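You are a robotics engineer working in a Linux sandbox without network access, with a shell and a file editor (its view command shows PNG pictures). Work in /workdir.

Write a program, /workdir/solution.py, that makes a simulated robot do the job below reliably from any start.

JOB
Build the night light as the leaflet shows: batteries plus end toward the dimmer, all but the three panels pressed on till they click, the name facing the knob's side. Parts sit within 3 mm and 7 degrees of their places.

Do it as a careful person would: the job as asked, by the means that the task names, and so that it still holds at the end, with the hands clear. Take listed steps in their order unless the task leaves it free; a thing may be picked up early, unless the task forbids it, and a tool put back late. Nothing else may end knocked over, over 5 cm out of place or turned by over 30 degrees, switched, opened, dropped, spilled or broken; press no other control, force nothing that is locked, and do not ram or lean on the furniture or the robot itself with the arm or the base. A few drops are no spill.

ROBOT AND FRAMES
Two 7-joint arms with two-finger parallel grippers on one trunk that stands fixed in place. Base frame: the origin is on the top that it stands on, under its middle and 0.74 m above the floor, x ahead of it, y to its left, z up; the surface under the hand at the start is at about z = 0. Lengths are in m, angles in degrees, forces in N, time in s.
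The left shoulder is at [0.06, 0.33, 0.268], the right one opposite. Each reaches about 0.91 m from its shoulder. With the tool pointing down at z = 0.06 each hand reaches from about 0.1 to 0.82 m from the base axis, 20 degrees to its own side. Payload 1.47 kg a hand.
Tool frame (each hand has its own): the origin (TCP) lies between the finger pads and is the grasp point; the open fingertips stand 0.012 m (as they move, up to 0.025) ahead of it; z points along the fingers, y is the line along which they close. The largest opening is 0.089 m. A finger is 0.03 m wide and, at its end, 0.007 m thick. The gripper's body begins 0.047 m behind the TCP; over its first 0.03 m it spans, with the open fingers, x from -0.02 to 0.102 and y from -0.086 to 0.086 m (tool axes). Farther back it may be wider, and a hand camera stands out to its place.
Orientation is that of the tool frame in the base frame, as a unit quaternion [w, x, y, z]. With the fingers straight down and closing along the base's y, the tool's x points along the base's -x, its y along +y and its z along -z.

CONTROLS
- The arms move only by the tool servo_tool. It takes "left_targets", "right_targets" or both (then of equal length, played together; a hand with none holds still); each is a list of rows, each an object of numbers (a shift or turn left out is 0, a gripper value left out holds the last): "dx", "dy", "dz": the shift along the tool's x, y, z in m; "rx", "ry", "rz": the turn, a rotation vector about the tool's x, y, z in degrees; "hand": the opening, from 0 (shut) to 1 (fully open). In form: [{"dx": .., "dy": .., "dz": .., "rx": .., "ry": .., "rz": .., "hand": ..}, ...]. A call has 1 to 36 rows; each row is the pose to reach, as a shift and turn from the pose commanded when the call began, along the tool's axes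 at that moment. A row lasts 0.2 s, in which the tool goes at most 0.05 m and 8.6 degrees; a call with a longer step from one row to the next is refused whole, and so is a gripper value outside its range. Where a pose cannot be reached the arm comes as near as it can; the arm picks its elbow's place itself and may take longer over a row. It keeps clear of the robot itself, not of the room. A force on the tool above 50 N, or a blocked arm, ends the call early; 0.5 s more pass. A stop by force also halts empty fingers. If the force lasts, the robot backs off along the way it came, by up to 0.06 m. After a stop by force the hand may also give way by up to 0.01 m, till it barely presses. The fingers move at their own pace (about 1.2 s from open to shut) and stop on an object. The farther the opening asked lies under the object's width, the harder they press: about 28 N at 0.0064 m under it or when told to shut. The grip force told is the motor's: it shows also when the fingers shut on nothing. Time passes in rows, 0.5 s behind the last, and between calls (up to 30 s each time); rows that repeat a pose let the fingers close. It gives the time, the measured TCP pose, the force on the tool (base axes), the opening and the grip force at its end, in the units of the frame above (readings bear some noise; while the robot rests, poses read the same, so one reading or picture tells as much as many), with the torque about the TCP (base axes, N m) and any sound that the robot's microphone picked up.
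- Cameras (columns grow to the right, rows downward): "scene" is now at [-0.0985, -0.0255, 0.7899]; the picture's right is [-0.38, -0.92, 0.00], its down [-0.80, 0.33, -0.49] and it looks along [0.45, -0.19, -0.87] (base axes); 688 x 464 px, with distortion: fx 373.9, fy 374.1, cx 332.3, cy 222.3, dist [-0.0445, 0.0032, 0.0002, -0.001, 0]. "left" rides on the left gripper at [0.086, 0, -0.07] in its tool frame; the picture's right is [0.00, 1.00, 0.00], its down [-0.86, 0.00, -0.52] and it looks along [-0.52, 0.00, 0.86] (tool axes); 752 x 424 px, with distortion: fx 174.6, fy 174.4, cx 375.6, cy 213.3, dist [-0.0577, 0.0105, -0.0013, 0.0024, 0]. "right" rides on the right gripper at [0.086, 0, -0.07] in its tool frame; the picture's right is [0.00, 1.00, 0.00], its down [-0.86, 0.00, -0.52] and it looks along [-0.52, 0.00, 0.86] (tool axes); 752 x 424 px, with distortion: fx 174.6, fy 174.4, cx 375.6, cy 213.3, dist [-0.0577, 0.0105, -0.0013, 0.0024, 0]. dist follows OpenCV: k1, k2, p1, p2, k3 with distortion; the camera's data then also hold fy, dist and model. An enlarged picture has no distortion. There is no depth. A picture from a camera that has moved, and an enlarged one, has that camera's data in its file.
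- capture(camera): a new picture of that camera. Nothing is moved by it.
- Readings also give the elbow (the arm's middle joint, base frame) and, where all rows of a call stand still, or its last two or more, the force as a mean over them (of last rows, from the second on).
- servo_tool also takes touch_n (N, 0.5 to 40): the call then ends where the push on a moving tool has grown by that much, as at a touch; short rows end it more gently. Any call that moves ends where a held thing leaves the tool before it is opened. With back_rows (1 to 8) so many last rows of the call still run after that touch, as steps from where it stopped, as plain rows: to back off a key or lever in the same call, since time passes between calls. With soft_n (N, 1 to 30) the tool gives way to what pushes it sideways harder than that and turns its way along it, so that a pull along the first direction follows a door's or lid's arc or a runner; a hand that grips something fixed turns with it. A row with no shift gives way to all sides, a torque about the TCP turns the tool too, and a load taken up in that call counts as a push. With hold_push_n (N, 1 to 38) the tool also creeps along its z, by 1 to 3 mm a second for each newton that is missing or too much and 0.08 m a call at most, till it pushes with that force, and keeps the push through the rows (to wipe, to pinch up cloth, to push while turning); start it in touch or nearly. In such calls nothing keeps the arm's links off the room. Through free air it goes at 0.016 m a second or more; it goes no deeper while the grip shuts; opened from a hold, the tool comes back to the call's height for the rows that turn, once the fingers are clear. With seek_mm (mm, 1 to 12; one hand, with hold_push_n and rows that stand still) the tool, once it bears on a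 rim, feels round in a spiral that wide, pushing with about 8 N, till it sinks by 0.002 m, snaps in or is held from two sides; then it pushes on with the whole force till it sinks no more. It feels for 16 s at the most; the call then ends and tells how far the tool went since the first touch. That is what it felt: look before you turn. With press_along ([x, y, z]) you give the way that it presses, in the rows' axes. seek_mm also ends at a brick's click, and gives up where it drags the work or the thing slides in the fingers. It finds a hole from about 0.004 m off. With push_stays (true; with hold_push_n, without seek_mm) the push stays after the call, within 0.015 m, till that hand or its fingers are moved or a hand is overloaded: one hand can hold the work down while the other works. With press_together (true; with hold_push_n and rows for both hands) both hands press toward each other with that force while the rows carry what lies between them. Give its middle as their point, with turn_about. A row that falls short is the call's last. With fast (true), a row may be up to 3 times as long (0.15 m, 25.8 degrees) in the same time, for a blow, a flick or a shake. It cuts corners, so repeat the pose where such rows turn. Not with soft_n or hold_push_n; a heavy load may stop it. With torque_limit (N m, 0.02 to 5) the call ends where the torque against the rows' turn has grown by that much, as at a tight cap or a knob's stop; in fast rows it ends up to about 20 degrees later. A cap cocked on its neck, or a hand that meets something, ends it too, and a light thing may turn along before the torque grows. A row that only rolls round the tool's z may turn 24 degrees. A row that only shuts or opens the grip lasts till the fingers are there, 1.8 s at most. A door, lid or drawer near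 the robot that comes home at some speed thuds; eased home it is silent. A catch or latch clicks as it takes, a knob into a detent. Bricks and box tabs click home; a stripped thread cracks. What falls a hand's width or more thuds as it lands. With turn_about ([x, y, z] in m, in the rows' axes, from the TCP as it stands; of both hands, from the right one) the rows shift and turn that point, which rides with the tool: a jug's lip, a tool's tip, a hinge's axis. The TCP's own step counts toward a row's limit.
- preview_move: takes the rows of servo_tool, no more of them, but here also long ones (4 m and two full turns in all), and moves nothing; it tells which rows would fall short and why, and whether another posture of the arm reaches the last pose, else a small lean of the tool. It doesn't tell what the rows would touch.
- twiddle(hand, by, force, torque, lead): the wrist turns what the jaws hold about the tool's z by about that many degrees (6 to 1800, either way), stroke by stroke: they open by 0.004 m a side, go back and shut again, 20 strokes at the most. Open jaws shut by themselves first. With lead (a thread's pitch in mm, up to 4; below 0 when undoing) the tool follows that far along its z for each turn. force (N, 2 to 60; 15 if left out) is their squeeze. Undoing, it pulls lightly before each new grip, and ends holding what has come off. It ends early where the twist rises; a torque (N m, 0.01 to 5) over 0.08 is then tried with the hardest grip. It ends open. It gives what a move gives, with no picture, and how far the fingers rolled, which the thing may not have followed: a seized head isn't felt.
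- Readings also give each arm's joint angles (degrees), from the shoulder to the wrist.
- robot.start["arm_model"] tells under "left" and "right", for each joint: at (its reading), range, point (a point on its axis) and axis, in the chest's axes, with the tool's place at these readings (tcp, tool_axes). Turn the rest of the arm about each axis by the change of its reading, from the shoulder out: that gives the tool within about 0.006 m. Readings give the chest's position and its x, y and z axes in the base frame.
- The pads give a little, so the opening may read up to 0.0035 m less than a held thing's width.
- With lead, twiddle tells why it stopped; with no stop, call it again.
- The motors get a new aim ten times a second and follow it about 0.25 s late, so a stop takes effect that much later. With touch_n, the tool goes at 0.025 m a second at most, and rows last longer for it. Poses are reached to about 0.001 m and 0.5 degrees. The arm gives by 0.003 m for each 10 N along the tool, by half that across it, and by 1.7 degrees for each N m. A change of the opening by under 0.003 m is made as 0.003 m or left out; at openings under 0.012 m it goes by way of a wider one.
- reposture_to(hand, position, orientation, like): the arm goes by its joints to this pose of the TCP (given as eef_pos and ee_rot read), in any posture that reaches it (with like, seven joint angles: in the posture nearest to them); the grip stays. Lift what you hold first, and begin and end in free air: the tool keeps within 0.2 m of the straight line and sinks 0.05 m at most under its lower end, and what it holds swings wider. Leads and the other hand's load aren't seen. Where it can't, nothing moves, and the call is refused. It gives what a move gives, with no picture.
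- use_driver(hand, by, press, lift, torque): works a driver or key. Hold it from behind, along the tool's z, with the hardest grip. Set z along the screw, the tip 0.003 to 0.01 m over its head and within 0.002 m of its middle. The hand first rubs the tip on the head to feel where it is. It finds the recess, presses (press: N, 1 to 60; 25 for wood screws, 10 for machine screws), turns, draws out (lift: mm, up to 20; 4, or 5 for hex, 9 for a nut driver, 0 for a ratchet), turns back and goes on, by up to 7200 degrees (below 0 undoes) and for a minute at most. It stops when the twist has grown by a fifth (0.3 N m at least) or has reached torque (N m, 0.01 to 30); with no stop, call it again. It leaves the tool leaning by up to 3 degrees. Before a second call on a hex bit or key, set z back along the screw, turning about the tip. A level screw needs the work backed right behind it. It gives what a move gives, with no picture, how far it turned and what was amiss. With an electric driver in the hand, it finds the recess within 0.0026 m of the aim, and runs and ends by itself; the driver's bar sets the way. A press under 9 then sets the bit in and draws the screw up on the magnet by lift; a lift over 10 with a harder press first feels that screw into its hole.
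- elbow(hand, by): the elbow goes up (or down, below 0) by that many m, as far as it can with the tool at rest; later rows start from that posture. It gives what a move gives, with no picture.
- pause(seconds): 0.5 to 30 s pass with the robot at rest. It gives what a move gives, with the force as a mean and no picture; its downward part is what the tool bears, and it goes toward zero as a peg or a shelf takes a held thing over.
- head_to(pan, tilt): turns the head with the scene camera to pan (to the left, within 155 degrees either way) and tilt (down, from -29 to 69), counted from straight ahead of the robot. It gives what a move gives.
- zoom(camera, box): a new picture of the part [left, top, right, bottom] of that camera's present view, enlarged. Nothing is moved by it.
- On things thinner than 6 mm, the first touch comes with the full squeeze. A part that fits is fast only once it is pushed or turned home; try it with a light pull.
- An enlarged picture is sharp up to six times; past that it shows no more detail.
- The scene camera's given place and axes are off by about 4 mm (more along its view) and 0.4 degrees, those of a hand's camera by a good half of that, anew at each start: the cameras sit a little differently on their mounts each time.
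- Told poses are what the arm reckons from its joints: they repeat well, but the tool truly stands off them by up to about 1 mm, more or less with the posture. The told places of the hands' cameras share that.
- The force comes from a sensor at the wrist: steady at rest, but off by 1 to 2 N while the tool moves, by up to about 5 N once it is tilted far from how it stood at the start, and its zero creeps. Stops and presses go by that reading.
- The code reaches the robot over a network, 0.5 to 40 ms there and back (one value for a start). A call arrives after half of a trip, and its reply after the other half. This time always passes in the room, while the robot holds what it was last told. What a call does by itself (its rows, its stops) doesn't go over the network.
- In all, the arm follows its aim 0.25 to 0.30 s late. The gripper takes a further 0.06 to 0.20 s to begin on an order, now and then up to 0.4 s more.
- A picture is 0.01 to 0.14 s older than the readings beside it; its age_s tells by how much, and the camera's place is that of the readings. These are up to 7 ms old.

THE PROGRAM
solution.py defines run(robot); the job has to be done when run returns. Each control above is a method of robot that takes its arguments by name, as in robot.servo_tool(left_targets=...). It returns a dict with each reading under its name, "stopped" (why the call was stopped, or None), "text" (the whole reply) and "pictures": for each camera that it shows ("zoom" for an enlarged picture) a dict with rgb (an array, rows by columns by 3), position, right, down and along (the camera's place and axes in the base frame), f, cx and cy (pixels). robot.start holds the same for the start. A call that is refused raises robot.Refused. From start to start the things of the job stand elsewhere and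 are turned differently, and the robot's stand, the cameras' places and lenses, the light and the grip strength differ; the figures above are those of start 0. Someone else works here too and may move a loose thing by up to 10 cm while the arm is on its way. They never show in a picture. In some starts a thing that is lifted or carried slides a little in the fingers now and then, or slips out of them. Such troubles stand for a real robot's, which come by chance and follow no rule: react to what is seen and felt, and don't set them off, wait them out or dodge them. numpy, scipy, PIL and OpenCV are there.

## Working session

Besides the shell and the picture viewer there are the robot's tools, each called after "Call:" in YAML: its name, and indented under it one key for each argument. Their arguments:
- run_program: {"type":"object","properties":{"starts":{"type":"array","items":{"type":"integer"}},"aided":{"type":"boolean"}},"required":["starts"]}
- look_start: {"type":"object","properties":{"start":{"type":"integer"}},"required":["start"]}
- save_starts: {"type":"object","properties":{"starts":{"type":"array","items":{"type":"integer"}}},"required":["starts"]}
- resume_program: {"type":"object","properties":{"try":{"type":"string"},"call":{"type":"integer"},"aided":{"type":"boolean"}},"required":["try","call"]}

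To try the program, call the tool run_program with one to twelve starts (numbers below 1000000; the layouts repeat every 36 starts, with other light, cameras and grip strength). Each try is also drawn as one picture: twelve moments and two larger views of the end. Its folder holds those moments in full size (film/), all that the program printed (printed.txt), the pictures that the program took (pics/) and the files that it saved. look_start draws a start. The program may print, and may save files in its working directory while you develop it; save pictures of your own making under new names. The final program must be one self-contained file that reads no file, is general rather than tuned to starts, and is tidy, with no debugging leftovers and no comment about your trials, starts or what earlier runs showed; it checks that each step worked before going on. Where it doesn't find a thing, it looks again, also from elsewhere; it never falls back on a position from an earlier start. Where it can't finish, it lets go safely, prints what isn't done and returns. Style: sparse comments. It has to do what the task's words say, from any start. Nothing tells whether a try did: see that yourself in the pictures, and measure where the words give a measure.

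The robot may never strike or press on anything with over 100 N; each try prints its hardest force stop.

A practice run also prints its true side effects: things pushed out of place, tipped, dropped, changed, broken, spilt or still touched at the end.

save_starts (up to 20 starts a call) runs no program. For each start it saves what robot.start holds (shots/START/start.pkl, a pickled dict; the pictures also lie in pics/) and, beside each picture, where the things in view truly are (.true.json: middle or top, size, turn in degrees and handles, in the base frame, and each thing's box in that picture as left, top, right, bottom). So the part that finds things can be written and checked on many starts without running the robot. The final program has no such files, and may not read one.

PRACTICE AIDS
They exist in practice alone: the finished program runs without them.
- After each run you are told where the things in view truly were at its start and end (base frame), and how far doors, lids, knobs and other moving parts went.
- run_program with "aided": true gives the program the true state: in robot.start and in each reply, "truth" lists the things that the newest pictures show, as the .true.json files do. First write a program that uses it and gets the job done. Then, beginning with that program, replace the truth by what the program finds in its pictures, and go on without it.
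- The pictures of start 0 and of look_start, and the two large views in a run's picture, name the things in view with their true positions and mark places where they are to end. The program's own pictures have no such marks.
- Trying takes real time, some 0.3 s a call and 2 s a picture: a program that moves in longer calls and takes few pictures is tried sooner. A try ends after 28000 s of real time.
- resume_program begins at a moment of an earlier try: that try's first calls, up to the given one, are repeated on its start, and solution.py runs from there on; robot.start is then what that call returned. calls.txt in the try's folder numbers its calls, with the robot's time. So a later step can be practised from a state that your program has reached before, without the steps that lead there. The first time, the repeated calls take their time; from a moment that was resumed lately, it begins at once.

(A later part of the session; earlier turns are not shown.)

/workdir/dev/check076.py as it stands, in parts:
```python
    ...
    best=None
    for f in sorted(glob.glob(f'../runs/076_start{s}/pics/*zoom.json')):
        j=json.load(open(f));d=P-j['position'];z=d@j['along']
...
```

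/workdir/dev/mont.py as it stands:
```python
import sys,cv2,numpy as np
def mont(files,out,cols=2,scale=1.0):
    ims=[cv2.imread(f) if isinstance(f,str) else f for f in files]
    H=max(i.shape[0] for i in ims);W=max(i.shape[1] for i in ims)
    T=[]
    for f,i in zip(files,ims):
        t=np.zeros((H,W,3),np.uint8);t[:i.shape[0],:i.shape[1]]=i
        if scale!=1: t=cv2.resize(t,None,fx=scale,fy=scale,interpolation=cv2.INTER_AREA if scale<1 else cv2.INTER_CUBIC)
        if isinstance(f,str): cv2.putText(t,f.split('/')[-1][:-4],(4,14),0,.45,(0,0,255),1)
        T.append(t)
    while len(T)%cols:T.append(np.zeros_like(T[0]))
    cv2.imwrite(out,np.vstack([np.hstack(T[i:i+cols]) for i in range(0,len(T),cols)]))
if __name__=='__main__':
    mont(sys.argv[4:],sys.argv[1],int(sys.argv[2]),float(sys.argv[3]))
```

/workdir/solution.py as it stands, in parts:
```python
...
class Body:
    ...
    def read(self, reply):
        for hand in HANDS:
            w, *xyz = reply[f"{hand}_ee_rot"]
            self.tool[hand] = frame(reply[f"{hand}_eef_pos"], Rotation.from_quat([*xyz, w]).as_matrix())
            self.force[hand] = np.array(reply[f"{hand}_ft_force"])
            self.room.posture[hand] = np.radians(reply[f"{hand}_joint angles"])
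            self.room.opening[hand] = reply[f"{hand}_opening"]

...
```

View /workdir/pics/m.png

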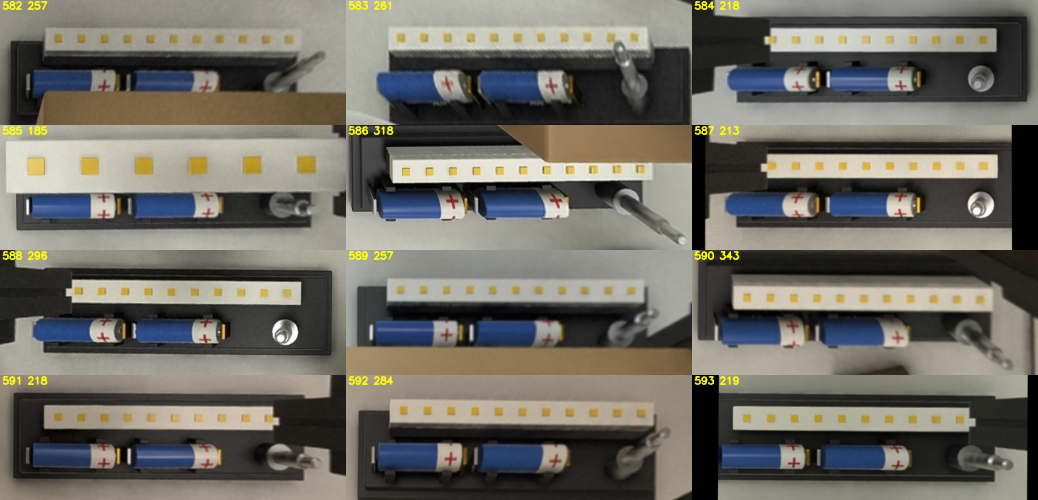

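Call:
run_program:
  starts: [570,571,572,573,574,575,576,577,578,579,580,581]

```text
start 570: the program ran to its end; ended at 673 s after 594 calls; force stops 0; side effects: none; picture: runs/077_start570/film.png
truly, at the start (base frame, m): night light base middle [0.399, 0.013, 0.026], turned 86.0 degrees; yellow moon panel middle [0.44, -0.263, 0.046], turned -79.0 degrees; blue name panel middle [0.458, -0.356, 0.06], turned -79.0 degrees; pink star panel middle [0.425, -0.189, 0.046], turned -79.0 degrees; battery middle [0.128, -0.011, 0.013], turned -58.0 degrees; battery middle [0.171, 0.015, 0.013], turned -58.0 degrees; white light strip middle [0.469, 0.211, 0.007], turned -140.0 degrees; wooden cover middle [0.14, -0.168, 0.018], turned 144.0 degrees; dimmer knob middle [0.152, 0.104, 0.009], turned -89.0 degrees; leaflet middle [0.635, -0.156, 0.133], turned -91.0 degrees; panel stand middle [0.443, -0.283, 0.009], turned -79.0 degrees; battery board middle [0.149, 0.001, 0.005], turned -58.0 degrees
truly, at the end (base frame, m): night light base middle [0.4, 0.013, 0.026], turned 86.0 degrees; yellow moon panel middle [0.381, -0.05, 0.073], turned 86.0 degrees; blue name panel middle [0.387, 0.013, 0.087], turned 86.0 degrees; pink star panel middle [0.392, 0.077, 0.073], turned 86.0 degrees; battery middle [0.406, -0.048, 0.024], turned 86.0 degrees; white light strip middle [0.387, 0.014, 0.024], turned -94.0 degrees; wooden cover middle [0.4, 0.013, 0.026], turned 86.0 degrees; dimmer knob middle [0.416, 0.08, 0.053], turned -25.0 degrees
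Trouble: stopped in row 2 (right hand): the held thing left the tool; the commanded pose is now the measured one.
The night light is built.

start 571: the program ran to its end; ended at 612 s after 550 calls; force stops 0; side effects: none; picture: runs/077_start571/film.png
truly, at the start (base frame, m): night light base middle [0.268, -0.123, 0.026], turned -92.0 degrees; yellow moon panel middle [0.335, -0.386, 0.046], turned -114.0 degrees; blue name panel middle [0.296, -0.473, 0.06], turned -114.0 degrees; pink star panel middle [0.366, -0.318, 0.046], turned -114.0 degrees; battery middle [0.215, 0.075, 0.013], turned -104.0 degrees; battery middle [0.263, 0.063, 0.013], turned -104.0 degrees; white light strip middle [0.275, 0.203, 0.007], turned -33.0 degrees; wooden cover middle [0.119, -0.107, 0.018], turned -85.0 degrees; dimmer knob middle [0.396, 0.067, 0.009], turned 123.0 degrees; leaflet middle [0.585, -0.147, 0.133], turned -90.0 degrees; battery board middle [0.238, 0.069, 0.005], turned -104.0 degrees; panel stand middle [0.327, -0.404, 0.009], turned -114.0 degrees
truly, at the end (base frame, m): night light base middle [0.267, -0.124, 0.026], turned -91.0 degrees; yellow moon panel middle [0.282, -0.06, 0.073], turned -91.0 degrees; blue name panel middle [0.281, -0.123, 0.087], turned -91.0 degrees; pink star panel middle [0.279, -0.188, 0.073], turned -91.0 degrees; battery middle [0.256, -0.125, 0.024], turned -92.0 degrees; white light strip middle [0.28, -0.124, 0.024], turned 89.0 degrees; wooden cover middle [0.267, -0.124, 0.026], turned -92.0 degrees; dimmer knob middle [0.255, -0.191, 0.053], turned 129.0 degrees
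The night light is built.

start 572: the program ran to its end; ended at 671 s after 603 calls; force stops 0; side effects: none; picture: runs/077_start572/film.png
truly, at the start (base frame, m): night light base middle [0.426, 0.262, 0.026], turned -107.0 degrees; yellow moon panel middle [0.426, -0.232, 0.046], turned -103.0 degrees; blue name panel middle [0.405, -0.325, 0.06], turned -103.0 degrees; pink star panel middle [0.443, -0.159, 0.046], turned -103.0 degrees; battery middle [0.234, 0.085, 0.013], turned -98.0 degrees; battery middle [0.283, 0.078, 0.013], turned -98.0 degrees; white light strip middle [0.402, 0.053, 0.007], turned 41.0 degrees; wooden cover middle [0.194, -0.095, 0.018], turned 65.0 degrees; dimmer knob middle [0.266, 0.167, 0.009], turned 83.0 degrees; leaflet middle [0.634, 0.017, 0.133], turned -87.0 degrees; panel stand middle [0.422, -0.252, 0.009], turned -103.0 degrees; battery board middle [0.258, 0.082, 0.005], turned -98.0 degrees; stock carton middle [0.65, 0.59, 0.04], turned -97.0 degrees
truly, at the end (base frame, m): night light base middle [0.424, 0.264, 0.026], turned -107.0 degrees; yellow moon panel middle [0.455, 0.321, 0.073], turned -107.0 degrees; blue name panel middle [0.437, 0.26, 0.087], turned -107.0 degrees; pink star panel middle [0.418, 0.199, 0.073], turned -107.0 degrees; battery middle [0.413, 0.265, 0.025], turned -107.0 degrees; battery middle [0.431, 0.324, 0.024], turned -107.0 degrees; white light strip middle [0.436, 0.26, 0.024], turned -107.0 degrees; wooden cover middle [0.424, 0.264, 0.026], turned -107.0 degrees; dimmer knob middle [0.394, 0.202, 0.053], turned -148.0 degrees
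The night light is built.

start 573: the program ran to its end; ended at 620 s after 559 calls; force stops 0; side effects: none; picture: runs/077_start573/film.png
truly, at the start (base frame, m): night light base middle [0.21, -0.03, 0.026], turned -90.0 degrees; yellow moon panel middle [0.351, -0.248, 0.046], turned -97.0 degrees; blue name panel middle [0.339, -0.343, 0.06], turned -97.0 degrees; pink star panel middle [0.361, -0.174, 0.046], turned -97.0 degrees; battery middle [0.078, 0.113, 0.013], turned -95.0 degrees; battery middle [0.128, 0.108, 0.013], turned -95.0 degrees; white light strip middle [0.352, 0.044, 0.007], turned -66.0 degrees; wooden cover middle [0.205, -0.261, 0.018], turned 127.0 degrees; dimmer knob middle [0.321, -0.086, 0.009], turned 7.0 degrees; leaflet middle [0.511, 0.072, 0.133], turned -89.0 degrees; panel stand middle [0.349, -0.268, 0.009], turned -97.0 degrees; battery board middle [0.102, 0.111, 0.005], turned -95.0 degrees
truly, at the end (base frame, m): night light base middle [0.21, -0.031, 0.026], turned -90.0 degrees; yellow moon panel middle [0.223, 0.032, 0.073], turned -90.0 degrees; blue name panel middle [0.223, -0.032, 0.087], turned -90.0 degrees; pink star panel middle [0.223, -0.096, 0.073], turned -90.0 degrees; white light strip middle [0.223, -0.031, 0.024], turned -90.0 degrees; wooden cover middle [0.21, -0.031, 0.026], turned -90.0 degrees; dimmer knob middle [0.199, -0.099, 0.053], turned 37.0 degrees
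The night light is built.

start 574: the program ran to its end; ended at 631 s after 570 calls; force stops 0; side effects: none; picture: runs/077_start574/film.png
truly, at the start (base frame, m): night light base middle [0.356, 0.032, 0.026], turned -149.0 degrees; yellow moon panel middle [0.404, -0.218, 0.046], turned -106.0 degrees; blue name panel middle [0.377, -0.309, 0.06], turned -106.0 degrees; pink star panel middle [0.425, -0.146, 0.046], turned -106.0 degrees; battery middle [0.326, 0.281, 0.013], turned -118.0 degrees; battery middle [0.37, 0.258, 0.013], turned -118.0 degrees; white light strip middle [0.158, 0.039, 0.007], turned -54.0 degrees; wooden cover middle [0.19, -0.226, 0.018], turned -70.0 degrees; dimmer knob middle [0.212, 0.183, 0.009], turned 38.0 degrees; leaflet middle [0.612, -0.045, 0.133], turned -87.0 degrees; panel stand middle [0.398, -0.237, 0.009], turned -106.0 degrees; battery board middle [0.347, 0.27, 0.005], turned -118.0 degrees; stock carton middle [0.65, 0.59, 0.04], turned -97.0 degrees
truly, at the end (base frame, m): night light base middle [0.355, 0.031, 0.026], turned -149.0 degrees; yellow moon panel middle [0.416, 0.053, 0.073], turned -149.0 degrees; blue name panel middle [0.361, 0.02, 0.087], turned -149.0 degrees; pink star panel middle [0.306, -0.012, 0.073], turned -149.0 degrees; battery middle [0.401, 0.072, 0.025], turned -149.0 degrees; battery middle [0.348, 0.04, 0.024], turned -150.0 degrees; wooden cover middle [0.355, 0.031, 0.026], turned -149.0 degrees; dimmer knob middle [0.291, 0.006, 0.053], turned 9.0 degrees
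The night light is built.

start 575: the program ran to its end; ended at 653 s after 556 calls; force stops 0; side effects: none; picture: runs/077_start575/film.png
truly, at the start (base frame, m): night light base middle [0.367, -0.098, 0.026], turned -174.0 degrees; yellow moon panel middle [0.343, -0.293, 0.046], turned -82.0 degrees; blue name panel middle [0.357, -0.387, 0.06], turned -82.0 degrees; pink star panel middle [0.333, -0.219, 0.046], turned -82.0 degrees; battery middle [0.122, 0.112, 0.013], turned -108.0 degrees; battery middle [0.169, 0.097, 0.013], turned -108.0 degrees; white light strip middle [0.327, 0.054, 0.007], turned 126.0 degrees; wooden cover middle [0.16, -0.186, 0.018], turned -89.0 degrees; dimmer knob middle [0.172, -0.004, 0.009], turned -122.0 degrees; panel stand middle [0.346, -0.313, 0.009], turned -82.0 degrees; leaflet middle [0.611, -0.193, 0.133], turned -92.0 degrees; pillar candle middle [0.65, -0.65, 0.055], turned -83.0 degrees; battery board middle [0.145, 0.105, 0.005], turned -108.0 degrees
truly, at the end (base frame, m): night light base middle [0.367, -0.098, 0.026], turned -174.0 degrees; yellow moon panel middle [0.431, -0.104, 0.073], turned -174.0 degrees; blue name panel middle [0.368, -0.111, 0.087], turned -174.0 degrees; pink star panel middle [0.304, -0.118, 0.073], turned -174.0 degrees; white light strip middle [0.368, -0.111, 0.024], turned -174.0 degrees; wooden cover middle [0.367, -0.098, 0.026], turned -174.0 degrees; dimmer knob middle [0.298, -0.094, 0.053], turned -112.0 degrees
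The night light is built.

start 576: the program ran to its end; ended at 697 s after 602 calls; force stops 0; side effects: none; picture: runs/077_start576/film.png
truly, at the start (base frame, m): night light base middle [0.192, -0.173, 0.026], turned -60.0 degrees; yellow moon panel middle [0.42, -0.412, 0.046], turned -91.0 degrees; blue name panel middle [0.418, -0.507, 0.06], turned -91.0 degrees; pink star panel middle [0.421, -0.337, 0.046], turned -91.0 degrees; battery middle [0.288, 0.016, 0.013], turned -78.0 degrees; battery middle [0.337, 0.027, 0.013], turned -78.0 degrees; white light strip middle [0.418, -0.008, 0.007], turned 75.0 degrees; wooden cover middle [0.266, -0.471, 0.018], turned 26.0 degrees; dimmer knob middle [0.39, -0.129, 0.009], turned 76.0 degrees; panel stand middle [0.419, -0.432, 0.009], turned -91.0 degrees; leaflet middle [0.576, -0.109, 0.133], turned -93.0 degrees; battery board middle [0.311, 0.021, 0.005], turned -78.0 degrees
truly, at the end (base frame, m): night light base middle [0.192, -0.173, 0.026], turned -60.0 degrees; yellow moon panel middle [0.171, -0.112, 0.073], turned -60.0 degrees; blue name panel middle [0.203, -0.166, 0.087], turned -60.0 degrees; pink star panel middle [0.235, -0.222, 0.073], turned -60.0 degrees; battery middle [0.153, -0.127, 0.024], turned -60.0 degrees; battery middle [0.183, -0.181, 0.024], turned -60.0 degrees; white light strip middle [0.203, -0.167, 0.024], turned 120.0 degrees; wooden cover middle [0.192, -0.173, 0.026], turned -60.0 degrees; dimmer knob middle [0.216, -0.238, 0.053], turned 47.0 degrees
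Trouble: the cover is not seen well from near.
Trouble: the cover lies differently.
The night light is built.

start 577: the program ran to its end; ended at 797 s after 680 calls; force stops 0; side effects: none; picture: runs/077_start577/film.png
truly, at the start (base frame, m): night light base middle [0.308, -0.261, 0.026], turned -162.0 degrees; yellow moon panel middle [0.37, -0.478, 0.046], turned -83.0 degrees; blue name panel middle [0.381, -0.572, 0.06], turned -83.0 degrees; pink star panel middle [0.361, -0.403, 0.046], turned -83.0 degrees; battery middle [0.165, -0.097, 0.013], turned -117.0 degrees; battery middle [0.209, -0.12, 0.013], turned -117.0 degrees; white light strip middle [0.4, 0.039, 0.007], turned 174.0 degrees; wooden cover middle [0.099, -0.501, 0.018], turned -147.0 degrees; dimmer knob middle [0.067, -0.068, 0.009], turned -136.0 degrees; panel stand middle [0.372, -0.498, 0.009], turned -83.0 degrees; leaflet middle [0.593, -0.27, 0.133], turned -82.0 degrees; battery board middle [0.186, -0.108, 0.005], turned -117.0 degrees
truly, at the end (base frame, m): night light base middle [0.308, -0.26, 0.026], turned -162.0 degrees; yellow moon panel middle [0.372, -0.253, 0.073], turned -162.0 degrees; blue name panel middle [0.311, -0.273, 0.087], turned -162.0 degrees; pink star panel middle [0.25, -0.292, 0.073], turned -162.0 degrees; battery middle [0.303, -0.251, 0.024], turned -163.0 degrees; white light strip middle [0.312, -0.273, 0.024], turned -162.0 degrees; wooden cover middle [0.308, -0.26, 0.026], turned -162.0 degrees; dimmer knob middle [0.24, -0.271, 0.053], turned -79.0 degrees
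The night light is built.

start 578: the program ran to its end; ended at 640 s after 567 calls; force stops 0; side effects: none; picture: runs/077_start578/film.png
truly, at the start (base frame, m): night light base middle [0.235, -0.246, 0.026], turned 89.0 degrees; yellow moon panel middle [0.371, -0.359, 0.046], turned -106.0 degrees; blue name panel middle [0.344, -0.45, 0.06], turned -106.0 degrees; pink star panel middle [0.391, -0.287, 0.046], turned -106.0 degrees; battery middle [0.179, -0.001, 0.013], turned -109.0 degrees; battery middle [0.226, -0.017, 0.013], turned -109.0 degrees; white light strip middle [0.121, 0.097, 0.007], turned 2.0 degrees; wooden cover middle [0.377, -0.104, 0.018], turned -50.0 degrees; dimmer knob middle [0.392, 0.114, 0.009], turned -75.0 degrees; leaflet middle [0.629, -0.095, 0.133], turned -92.0 degrees; panel stand middle [0.365, -0.378, 0.009], turned -106.0 degrees; battery board middle [0.202, -0.009, 0.005], turned -109.0 degrees; pillar candle middle [0.65, -0.7, 0.055], turned -83.0 degrees
truly, at the end (base frame, m): night light base middle [0.235, -0.246, 0.026], turned 89.0 degrees; yellow moon panel middle [0.221, -0.309, 0.073], turned 89.0 degrees; blue name panel middle [0.222, -0.245, 0.087], turned 89.0 degrees; pink star panel middle [0.223, -0.182, 0.073], turned 89.0 degrees; battery middle [0.246, -0.244, 0.025], turned 89.0 degrees; wooden cover middle [0.235, -0.246, 0.026], turned 89.0 degrees; dimmer knob middle [0.248, -0.178, 0.053], turned -108.0 degrees
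The night light is built.

start 579: the program ran to its end; ended at 704 s after 610 calls; force stops 0; side effects: none; picture: runs/077_start579/film.png
truly, at the start (base frame, m): night light base middle [0.295, -0.064, 0.026], turned 166.0 degrees; yellow moon panel middle [0.491, -0.199, 0.046], turned -43.0 degrees; blue name panel middle [0.56, -0.265, 0.06], turned -43.0 degrees; pink star panel middle [0.436, -0.148, 0.046], turned -43.0 degrees; battery middle [0.118, 0.037, 0.013], turned -54.0 degrees; battery middle [0.159, 0.067, 0.013], turned -54.0 degrees; white light strip middle [0.146, -0.242, 0.007], turned -86.0 degrees; wooden cover middle [0.328, -0.31, 0.018], turned 29.0 degrees; dimmer knob middle [0.087, 0.132, 0.009], turned 6.0 degrees; leaflet middle [0.482, 0.027, 0.133], turned -47.0 degrees; panel stand middle [0.505, -0.213, 0.009], turned -43.0 degrees
truly, at the end (base frame, m): night light base middle [0.296, -0.064, 0.026], turned 166.0 degrees; yellow moon panel middle [0.354, -0.091, 0.073], turned 166.0 degrees; blue name panel middle [0.292, -0.076, 0.087], turned 166.0 degrees; pink star panel middle [0.23, -0.061, 0.073], turned 166.0 degrees; wooden cover middle [0.296, -0.064, 0.026], turned 166.0 degrees; dimmer knob middle [0.232, -0.037, 0.053], turned -35.0 degrees
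Trouble: the name lies differently.
The night light is built.

start 580: the program ran to its end; ended at 640 s after 546 calls; force stops 0; side effects: none; picture: runs/077_start580/film.png
truly, at the start (base frame, m): night light base middle [0.333, -0.176, 0.026], turned 153.0 degrees; yellow moon panel middle [0.444, -0.424, 0.046], turned -106.0 degrees; blue name panel middle [0.418, -0.516, 0.06], turned -106.0 degrees; pink star panel middle [0.465, -0.352, 0.046], turned -106.0 degrees; battery middle [0.26, 0.029, 0.013], turned -102.0 degrees; battery middle [0.309, 0.019, 0.013], turned -102.0 degrees; white light strip middle [0.404, 0.104, 0.007], turned -64.0 degrees; wooden cover middle [0.234, -0.38, 0.018], turned -59.0 degrees; dimmer knob middle [0.191, -0.164, 0.009], turned -79.0 degrees; panel stand middle [0.439, -0.443, 0.009], turned -106.0 degrees; leaflet middle [0.631, -0.309, 0.133], turned -89.0 degrees; battery board middle [0.283, 0.025, 0.005], turned -102.0 degrees
truly, at the end (base frame, m): night light base middle [0.332, -0.176, 0.026], turned 153.0 degrees; yellow moon panel middle [0.383, -0.217, 0.073], turned 153.0 degrees; blue name panel middle [0.326, -0.188, 0.087], turned 153.0 degrees; pink star panel middle [0.269, -0.159, 0.073], turned 153.0 degrees; battery middle [0.391, -0.193, 0.024], turned 154.0 degrees; white light strip middle [0.326, -0.188, 0.024], turned -27.0 degrees; wooden cover middle [0.332, -0.176, 0.026], turned 153.0 degrees; dimmer knob middle [0.276, -0.136, 0.053], turned -138.0 degrees
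The night light is built.

start 581: the program ran to its end; ended at 618 s after 546 calls; force stops 0; side effects: none; picture: runs/077_start581/film.png
truly, at the start (base frame, m): night light base middle [0.348, 0.013, 0.026], turned 145.0 degrees; yellow moon panel middle [0.389, -0.204, 0.046], turned -90.0 degrees; blue name panel middle [0.389, -0.299, 0.06], turned -90.0 degrees; pink star panel middle [0.39, -0.129, 0.046], turned -90.0 degrees; battery middle [0.112, 0.132, 0.013], turned -84.0 degrees; battery middle [0.161, 0.137, 0.013], turned -84.0 degrees; white light strip middle [0.362, 0.196, 0.007], turned 156.0 degrees; wooden cover middle [0.144, -0.121, 0.018], turned -93.0 degrees; dimmer knob middle [0.137, 0.054, 0.009], turned 80.0 degrees; panel stand middle [0.389, -0.224, 0.009], turned -90.0 degrees; leaflet middle [0.58, -0.024, 0.133], turned -93.0 degrees; stock carton middle [0.6, 0.54, 0.04], turned -97.0 degrees; battery board middle [0.135, 0.134, 0.005], turned -84.0 degrees
truly, at the end (base frame, m): night light base middle [0.348, 0.013, 0.026], turned 145.0 degrees; yellow moon panel middle [0.393, -0.034, 0.073], turned 145.0 degrees; blue name panel middle [0.341, 0.002, 0.087], turned 145.0 degrees; pink star panel middle [0.288, 0.04, 0.073], turned 145.0 degrees; white light strip middle [0.341, 0.003, 0.024], turned 145.0 degrees; wooden cover middle [0.348, 0.013, 0.026], turned 145.0 degrees; dimmer knob middle [0.299, 0.061, 0.053], turned 72.0 degrees
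The night light is built.
```

```bash
cd /workdir; cd dev && python3 - <<'E'
s=open('check076.py').read()
T='''T={570:[(.4,.013,86),(.381,-.05,86),(.387,.013,86),(.392,.077,86),(.416,.08,0),(.4,.013,86)],
571:[(.267,-.124,-91),(.282,-.06,-91),(.281,-.123,-91),(.279,-.188,-91),(.255,-.191,0),(.267,-.124,-92)],
572:[(.424,.264,-107),(.455,.321,-107),(.437,.26,-107),(.418,.199,-107),(.394,.202,0),(.424,.264,-107)],
573:[(.21,-.031,-90),(.223,.032,-90),(.223,-.032,-90),(.223,-.096,-90),(.199,-.099,0),(.21,-.031,-90)],
574:[(.355,.031,-149),(.416,.053,-149),(.361,.02,-149),(.306,-.012,-149),(.291,.006,0),(.355,.031,-149)],
575:[(.367,-.098,-174),(.431,-.104,-174),(.368,-.111,-174),(.304,-.118,-174),(.298,-.094,0),(.367,-.098,-174)],
576:[(.192,-.173,-60),(.171,-.112,-60),(.203,-.166,-60),(.235,-.222,-60),(.216,-.238,0),(.192,-.173,-60)],
577:[(.308,-.26,-162),(.372,-.253,-162),(.311,-.273,-162),(.25,-.292,-162),(.24,-.271,0),(.308,-.26,-162)],
578:[(.235,-.246,89),(.221,-.309,89),(.222,-.245,89),(.223,-.182,89),(.248,-.178,0),(.235,-.246,89)],
579:[(.296,-.064,166),(.354,-.091,166),(.292,-.076,166),(.23,-.061,166),(.232,-.037,0),(.296,-.064,166)],
580:[(.332,-.176,153),(.383,-.217,153),(.326,-.188,153),(.269,-.159,153),(.276,-.136,0),(.332,-.176,153)],
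581:[(.348,.013,145),(.393,-.034,145),(.341,.002,145),(.288,.04,145),(.299,.061,0),(.348,.013,145)]}
'''
s=s[:s.index('T={')]+T+s[s.index('seats='):]
open('check077.py','w').write(s.replace('076_start','077_start'))
E
OMP_NUM_THREADS=1 PYTHONPATH=.:$PYTHONPATH python3 check077.py; cd ..; cmp solution.py runs/077_start581/solution.py && echo "solution.py is the tested file"; grep -c "left the tool" runs/07[567]_start*/printed.txt | grep -v ":0"; grep -l -E "no click|Not done" runs/07[567]_start*/printed.txt
```

```text
570 [1.6, 0.9, 0.9, 0.3, 0.0] [0, 0, 0]
571 [0.9, 1.6, 0.2, 0.8, 0.0] [0, 0, 0]
572 [0.4, 0.6, 0.3, 0.4, 0.0] [0, 0, 0]
573 [1.0, 1.0, 1.0, 0.0, 0.0] [0, 0, 0]
574 [0.6, 0.7, 1.4, 0.6, 0.0] [0, 0, 0]
575 [1.0, 0.4, 0.8, 0.3, 0.0] [0, 0, 0]
576 [1.0, 0.6, 0.3, 0.8, 0.0] [0, 0, 0]
577 [1.0, 1.2, 1.2, 0.5, 0.0] [0, 0, 0]
578 [0.8, 0.8, 0.2, 0.8, 0.0] [0, 0, 0]
579 [1.5, 1.1, 0.8, 0.7, 0.0] [0, 0, 0]
580 [0.4, 0.4, 0.5, 0.8, 0.0] [0, 0, 0]
581 [0.4, 0.6, 0.9, 0.4, 0.0] [0, 0, 0]
solution.py is the tested file
runs/075_start560/printed.txt:1
runs/075_start564/printed.txt:1
runs/075_start567/printed.txt:2
runs/075_start568/printed.txt:1
runs/076_start583/printed.txt:1
runs/076_start588/printed.txt:1
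runs/076_start590/printed.txt:1
runs/077_start570/printed.txt:1
```

View /workdir/pics/m.png

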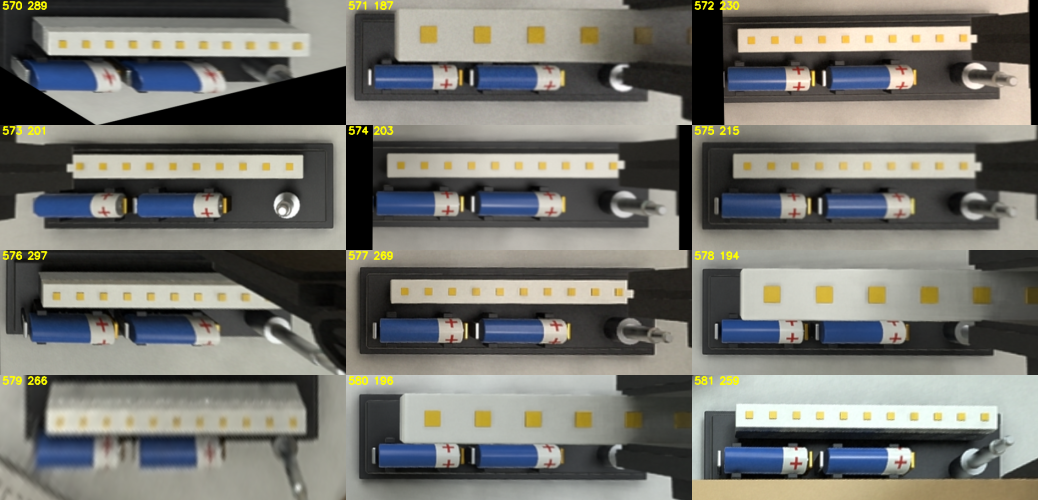

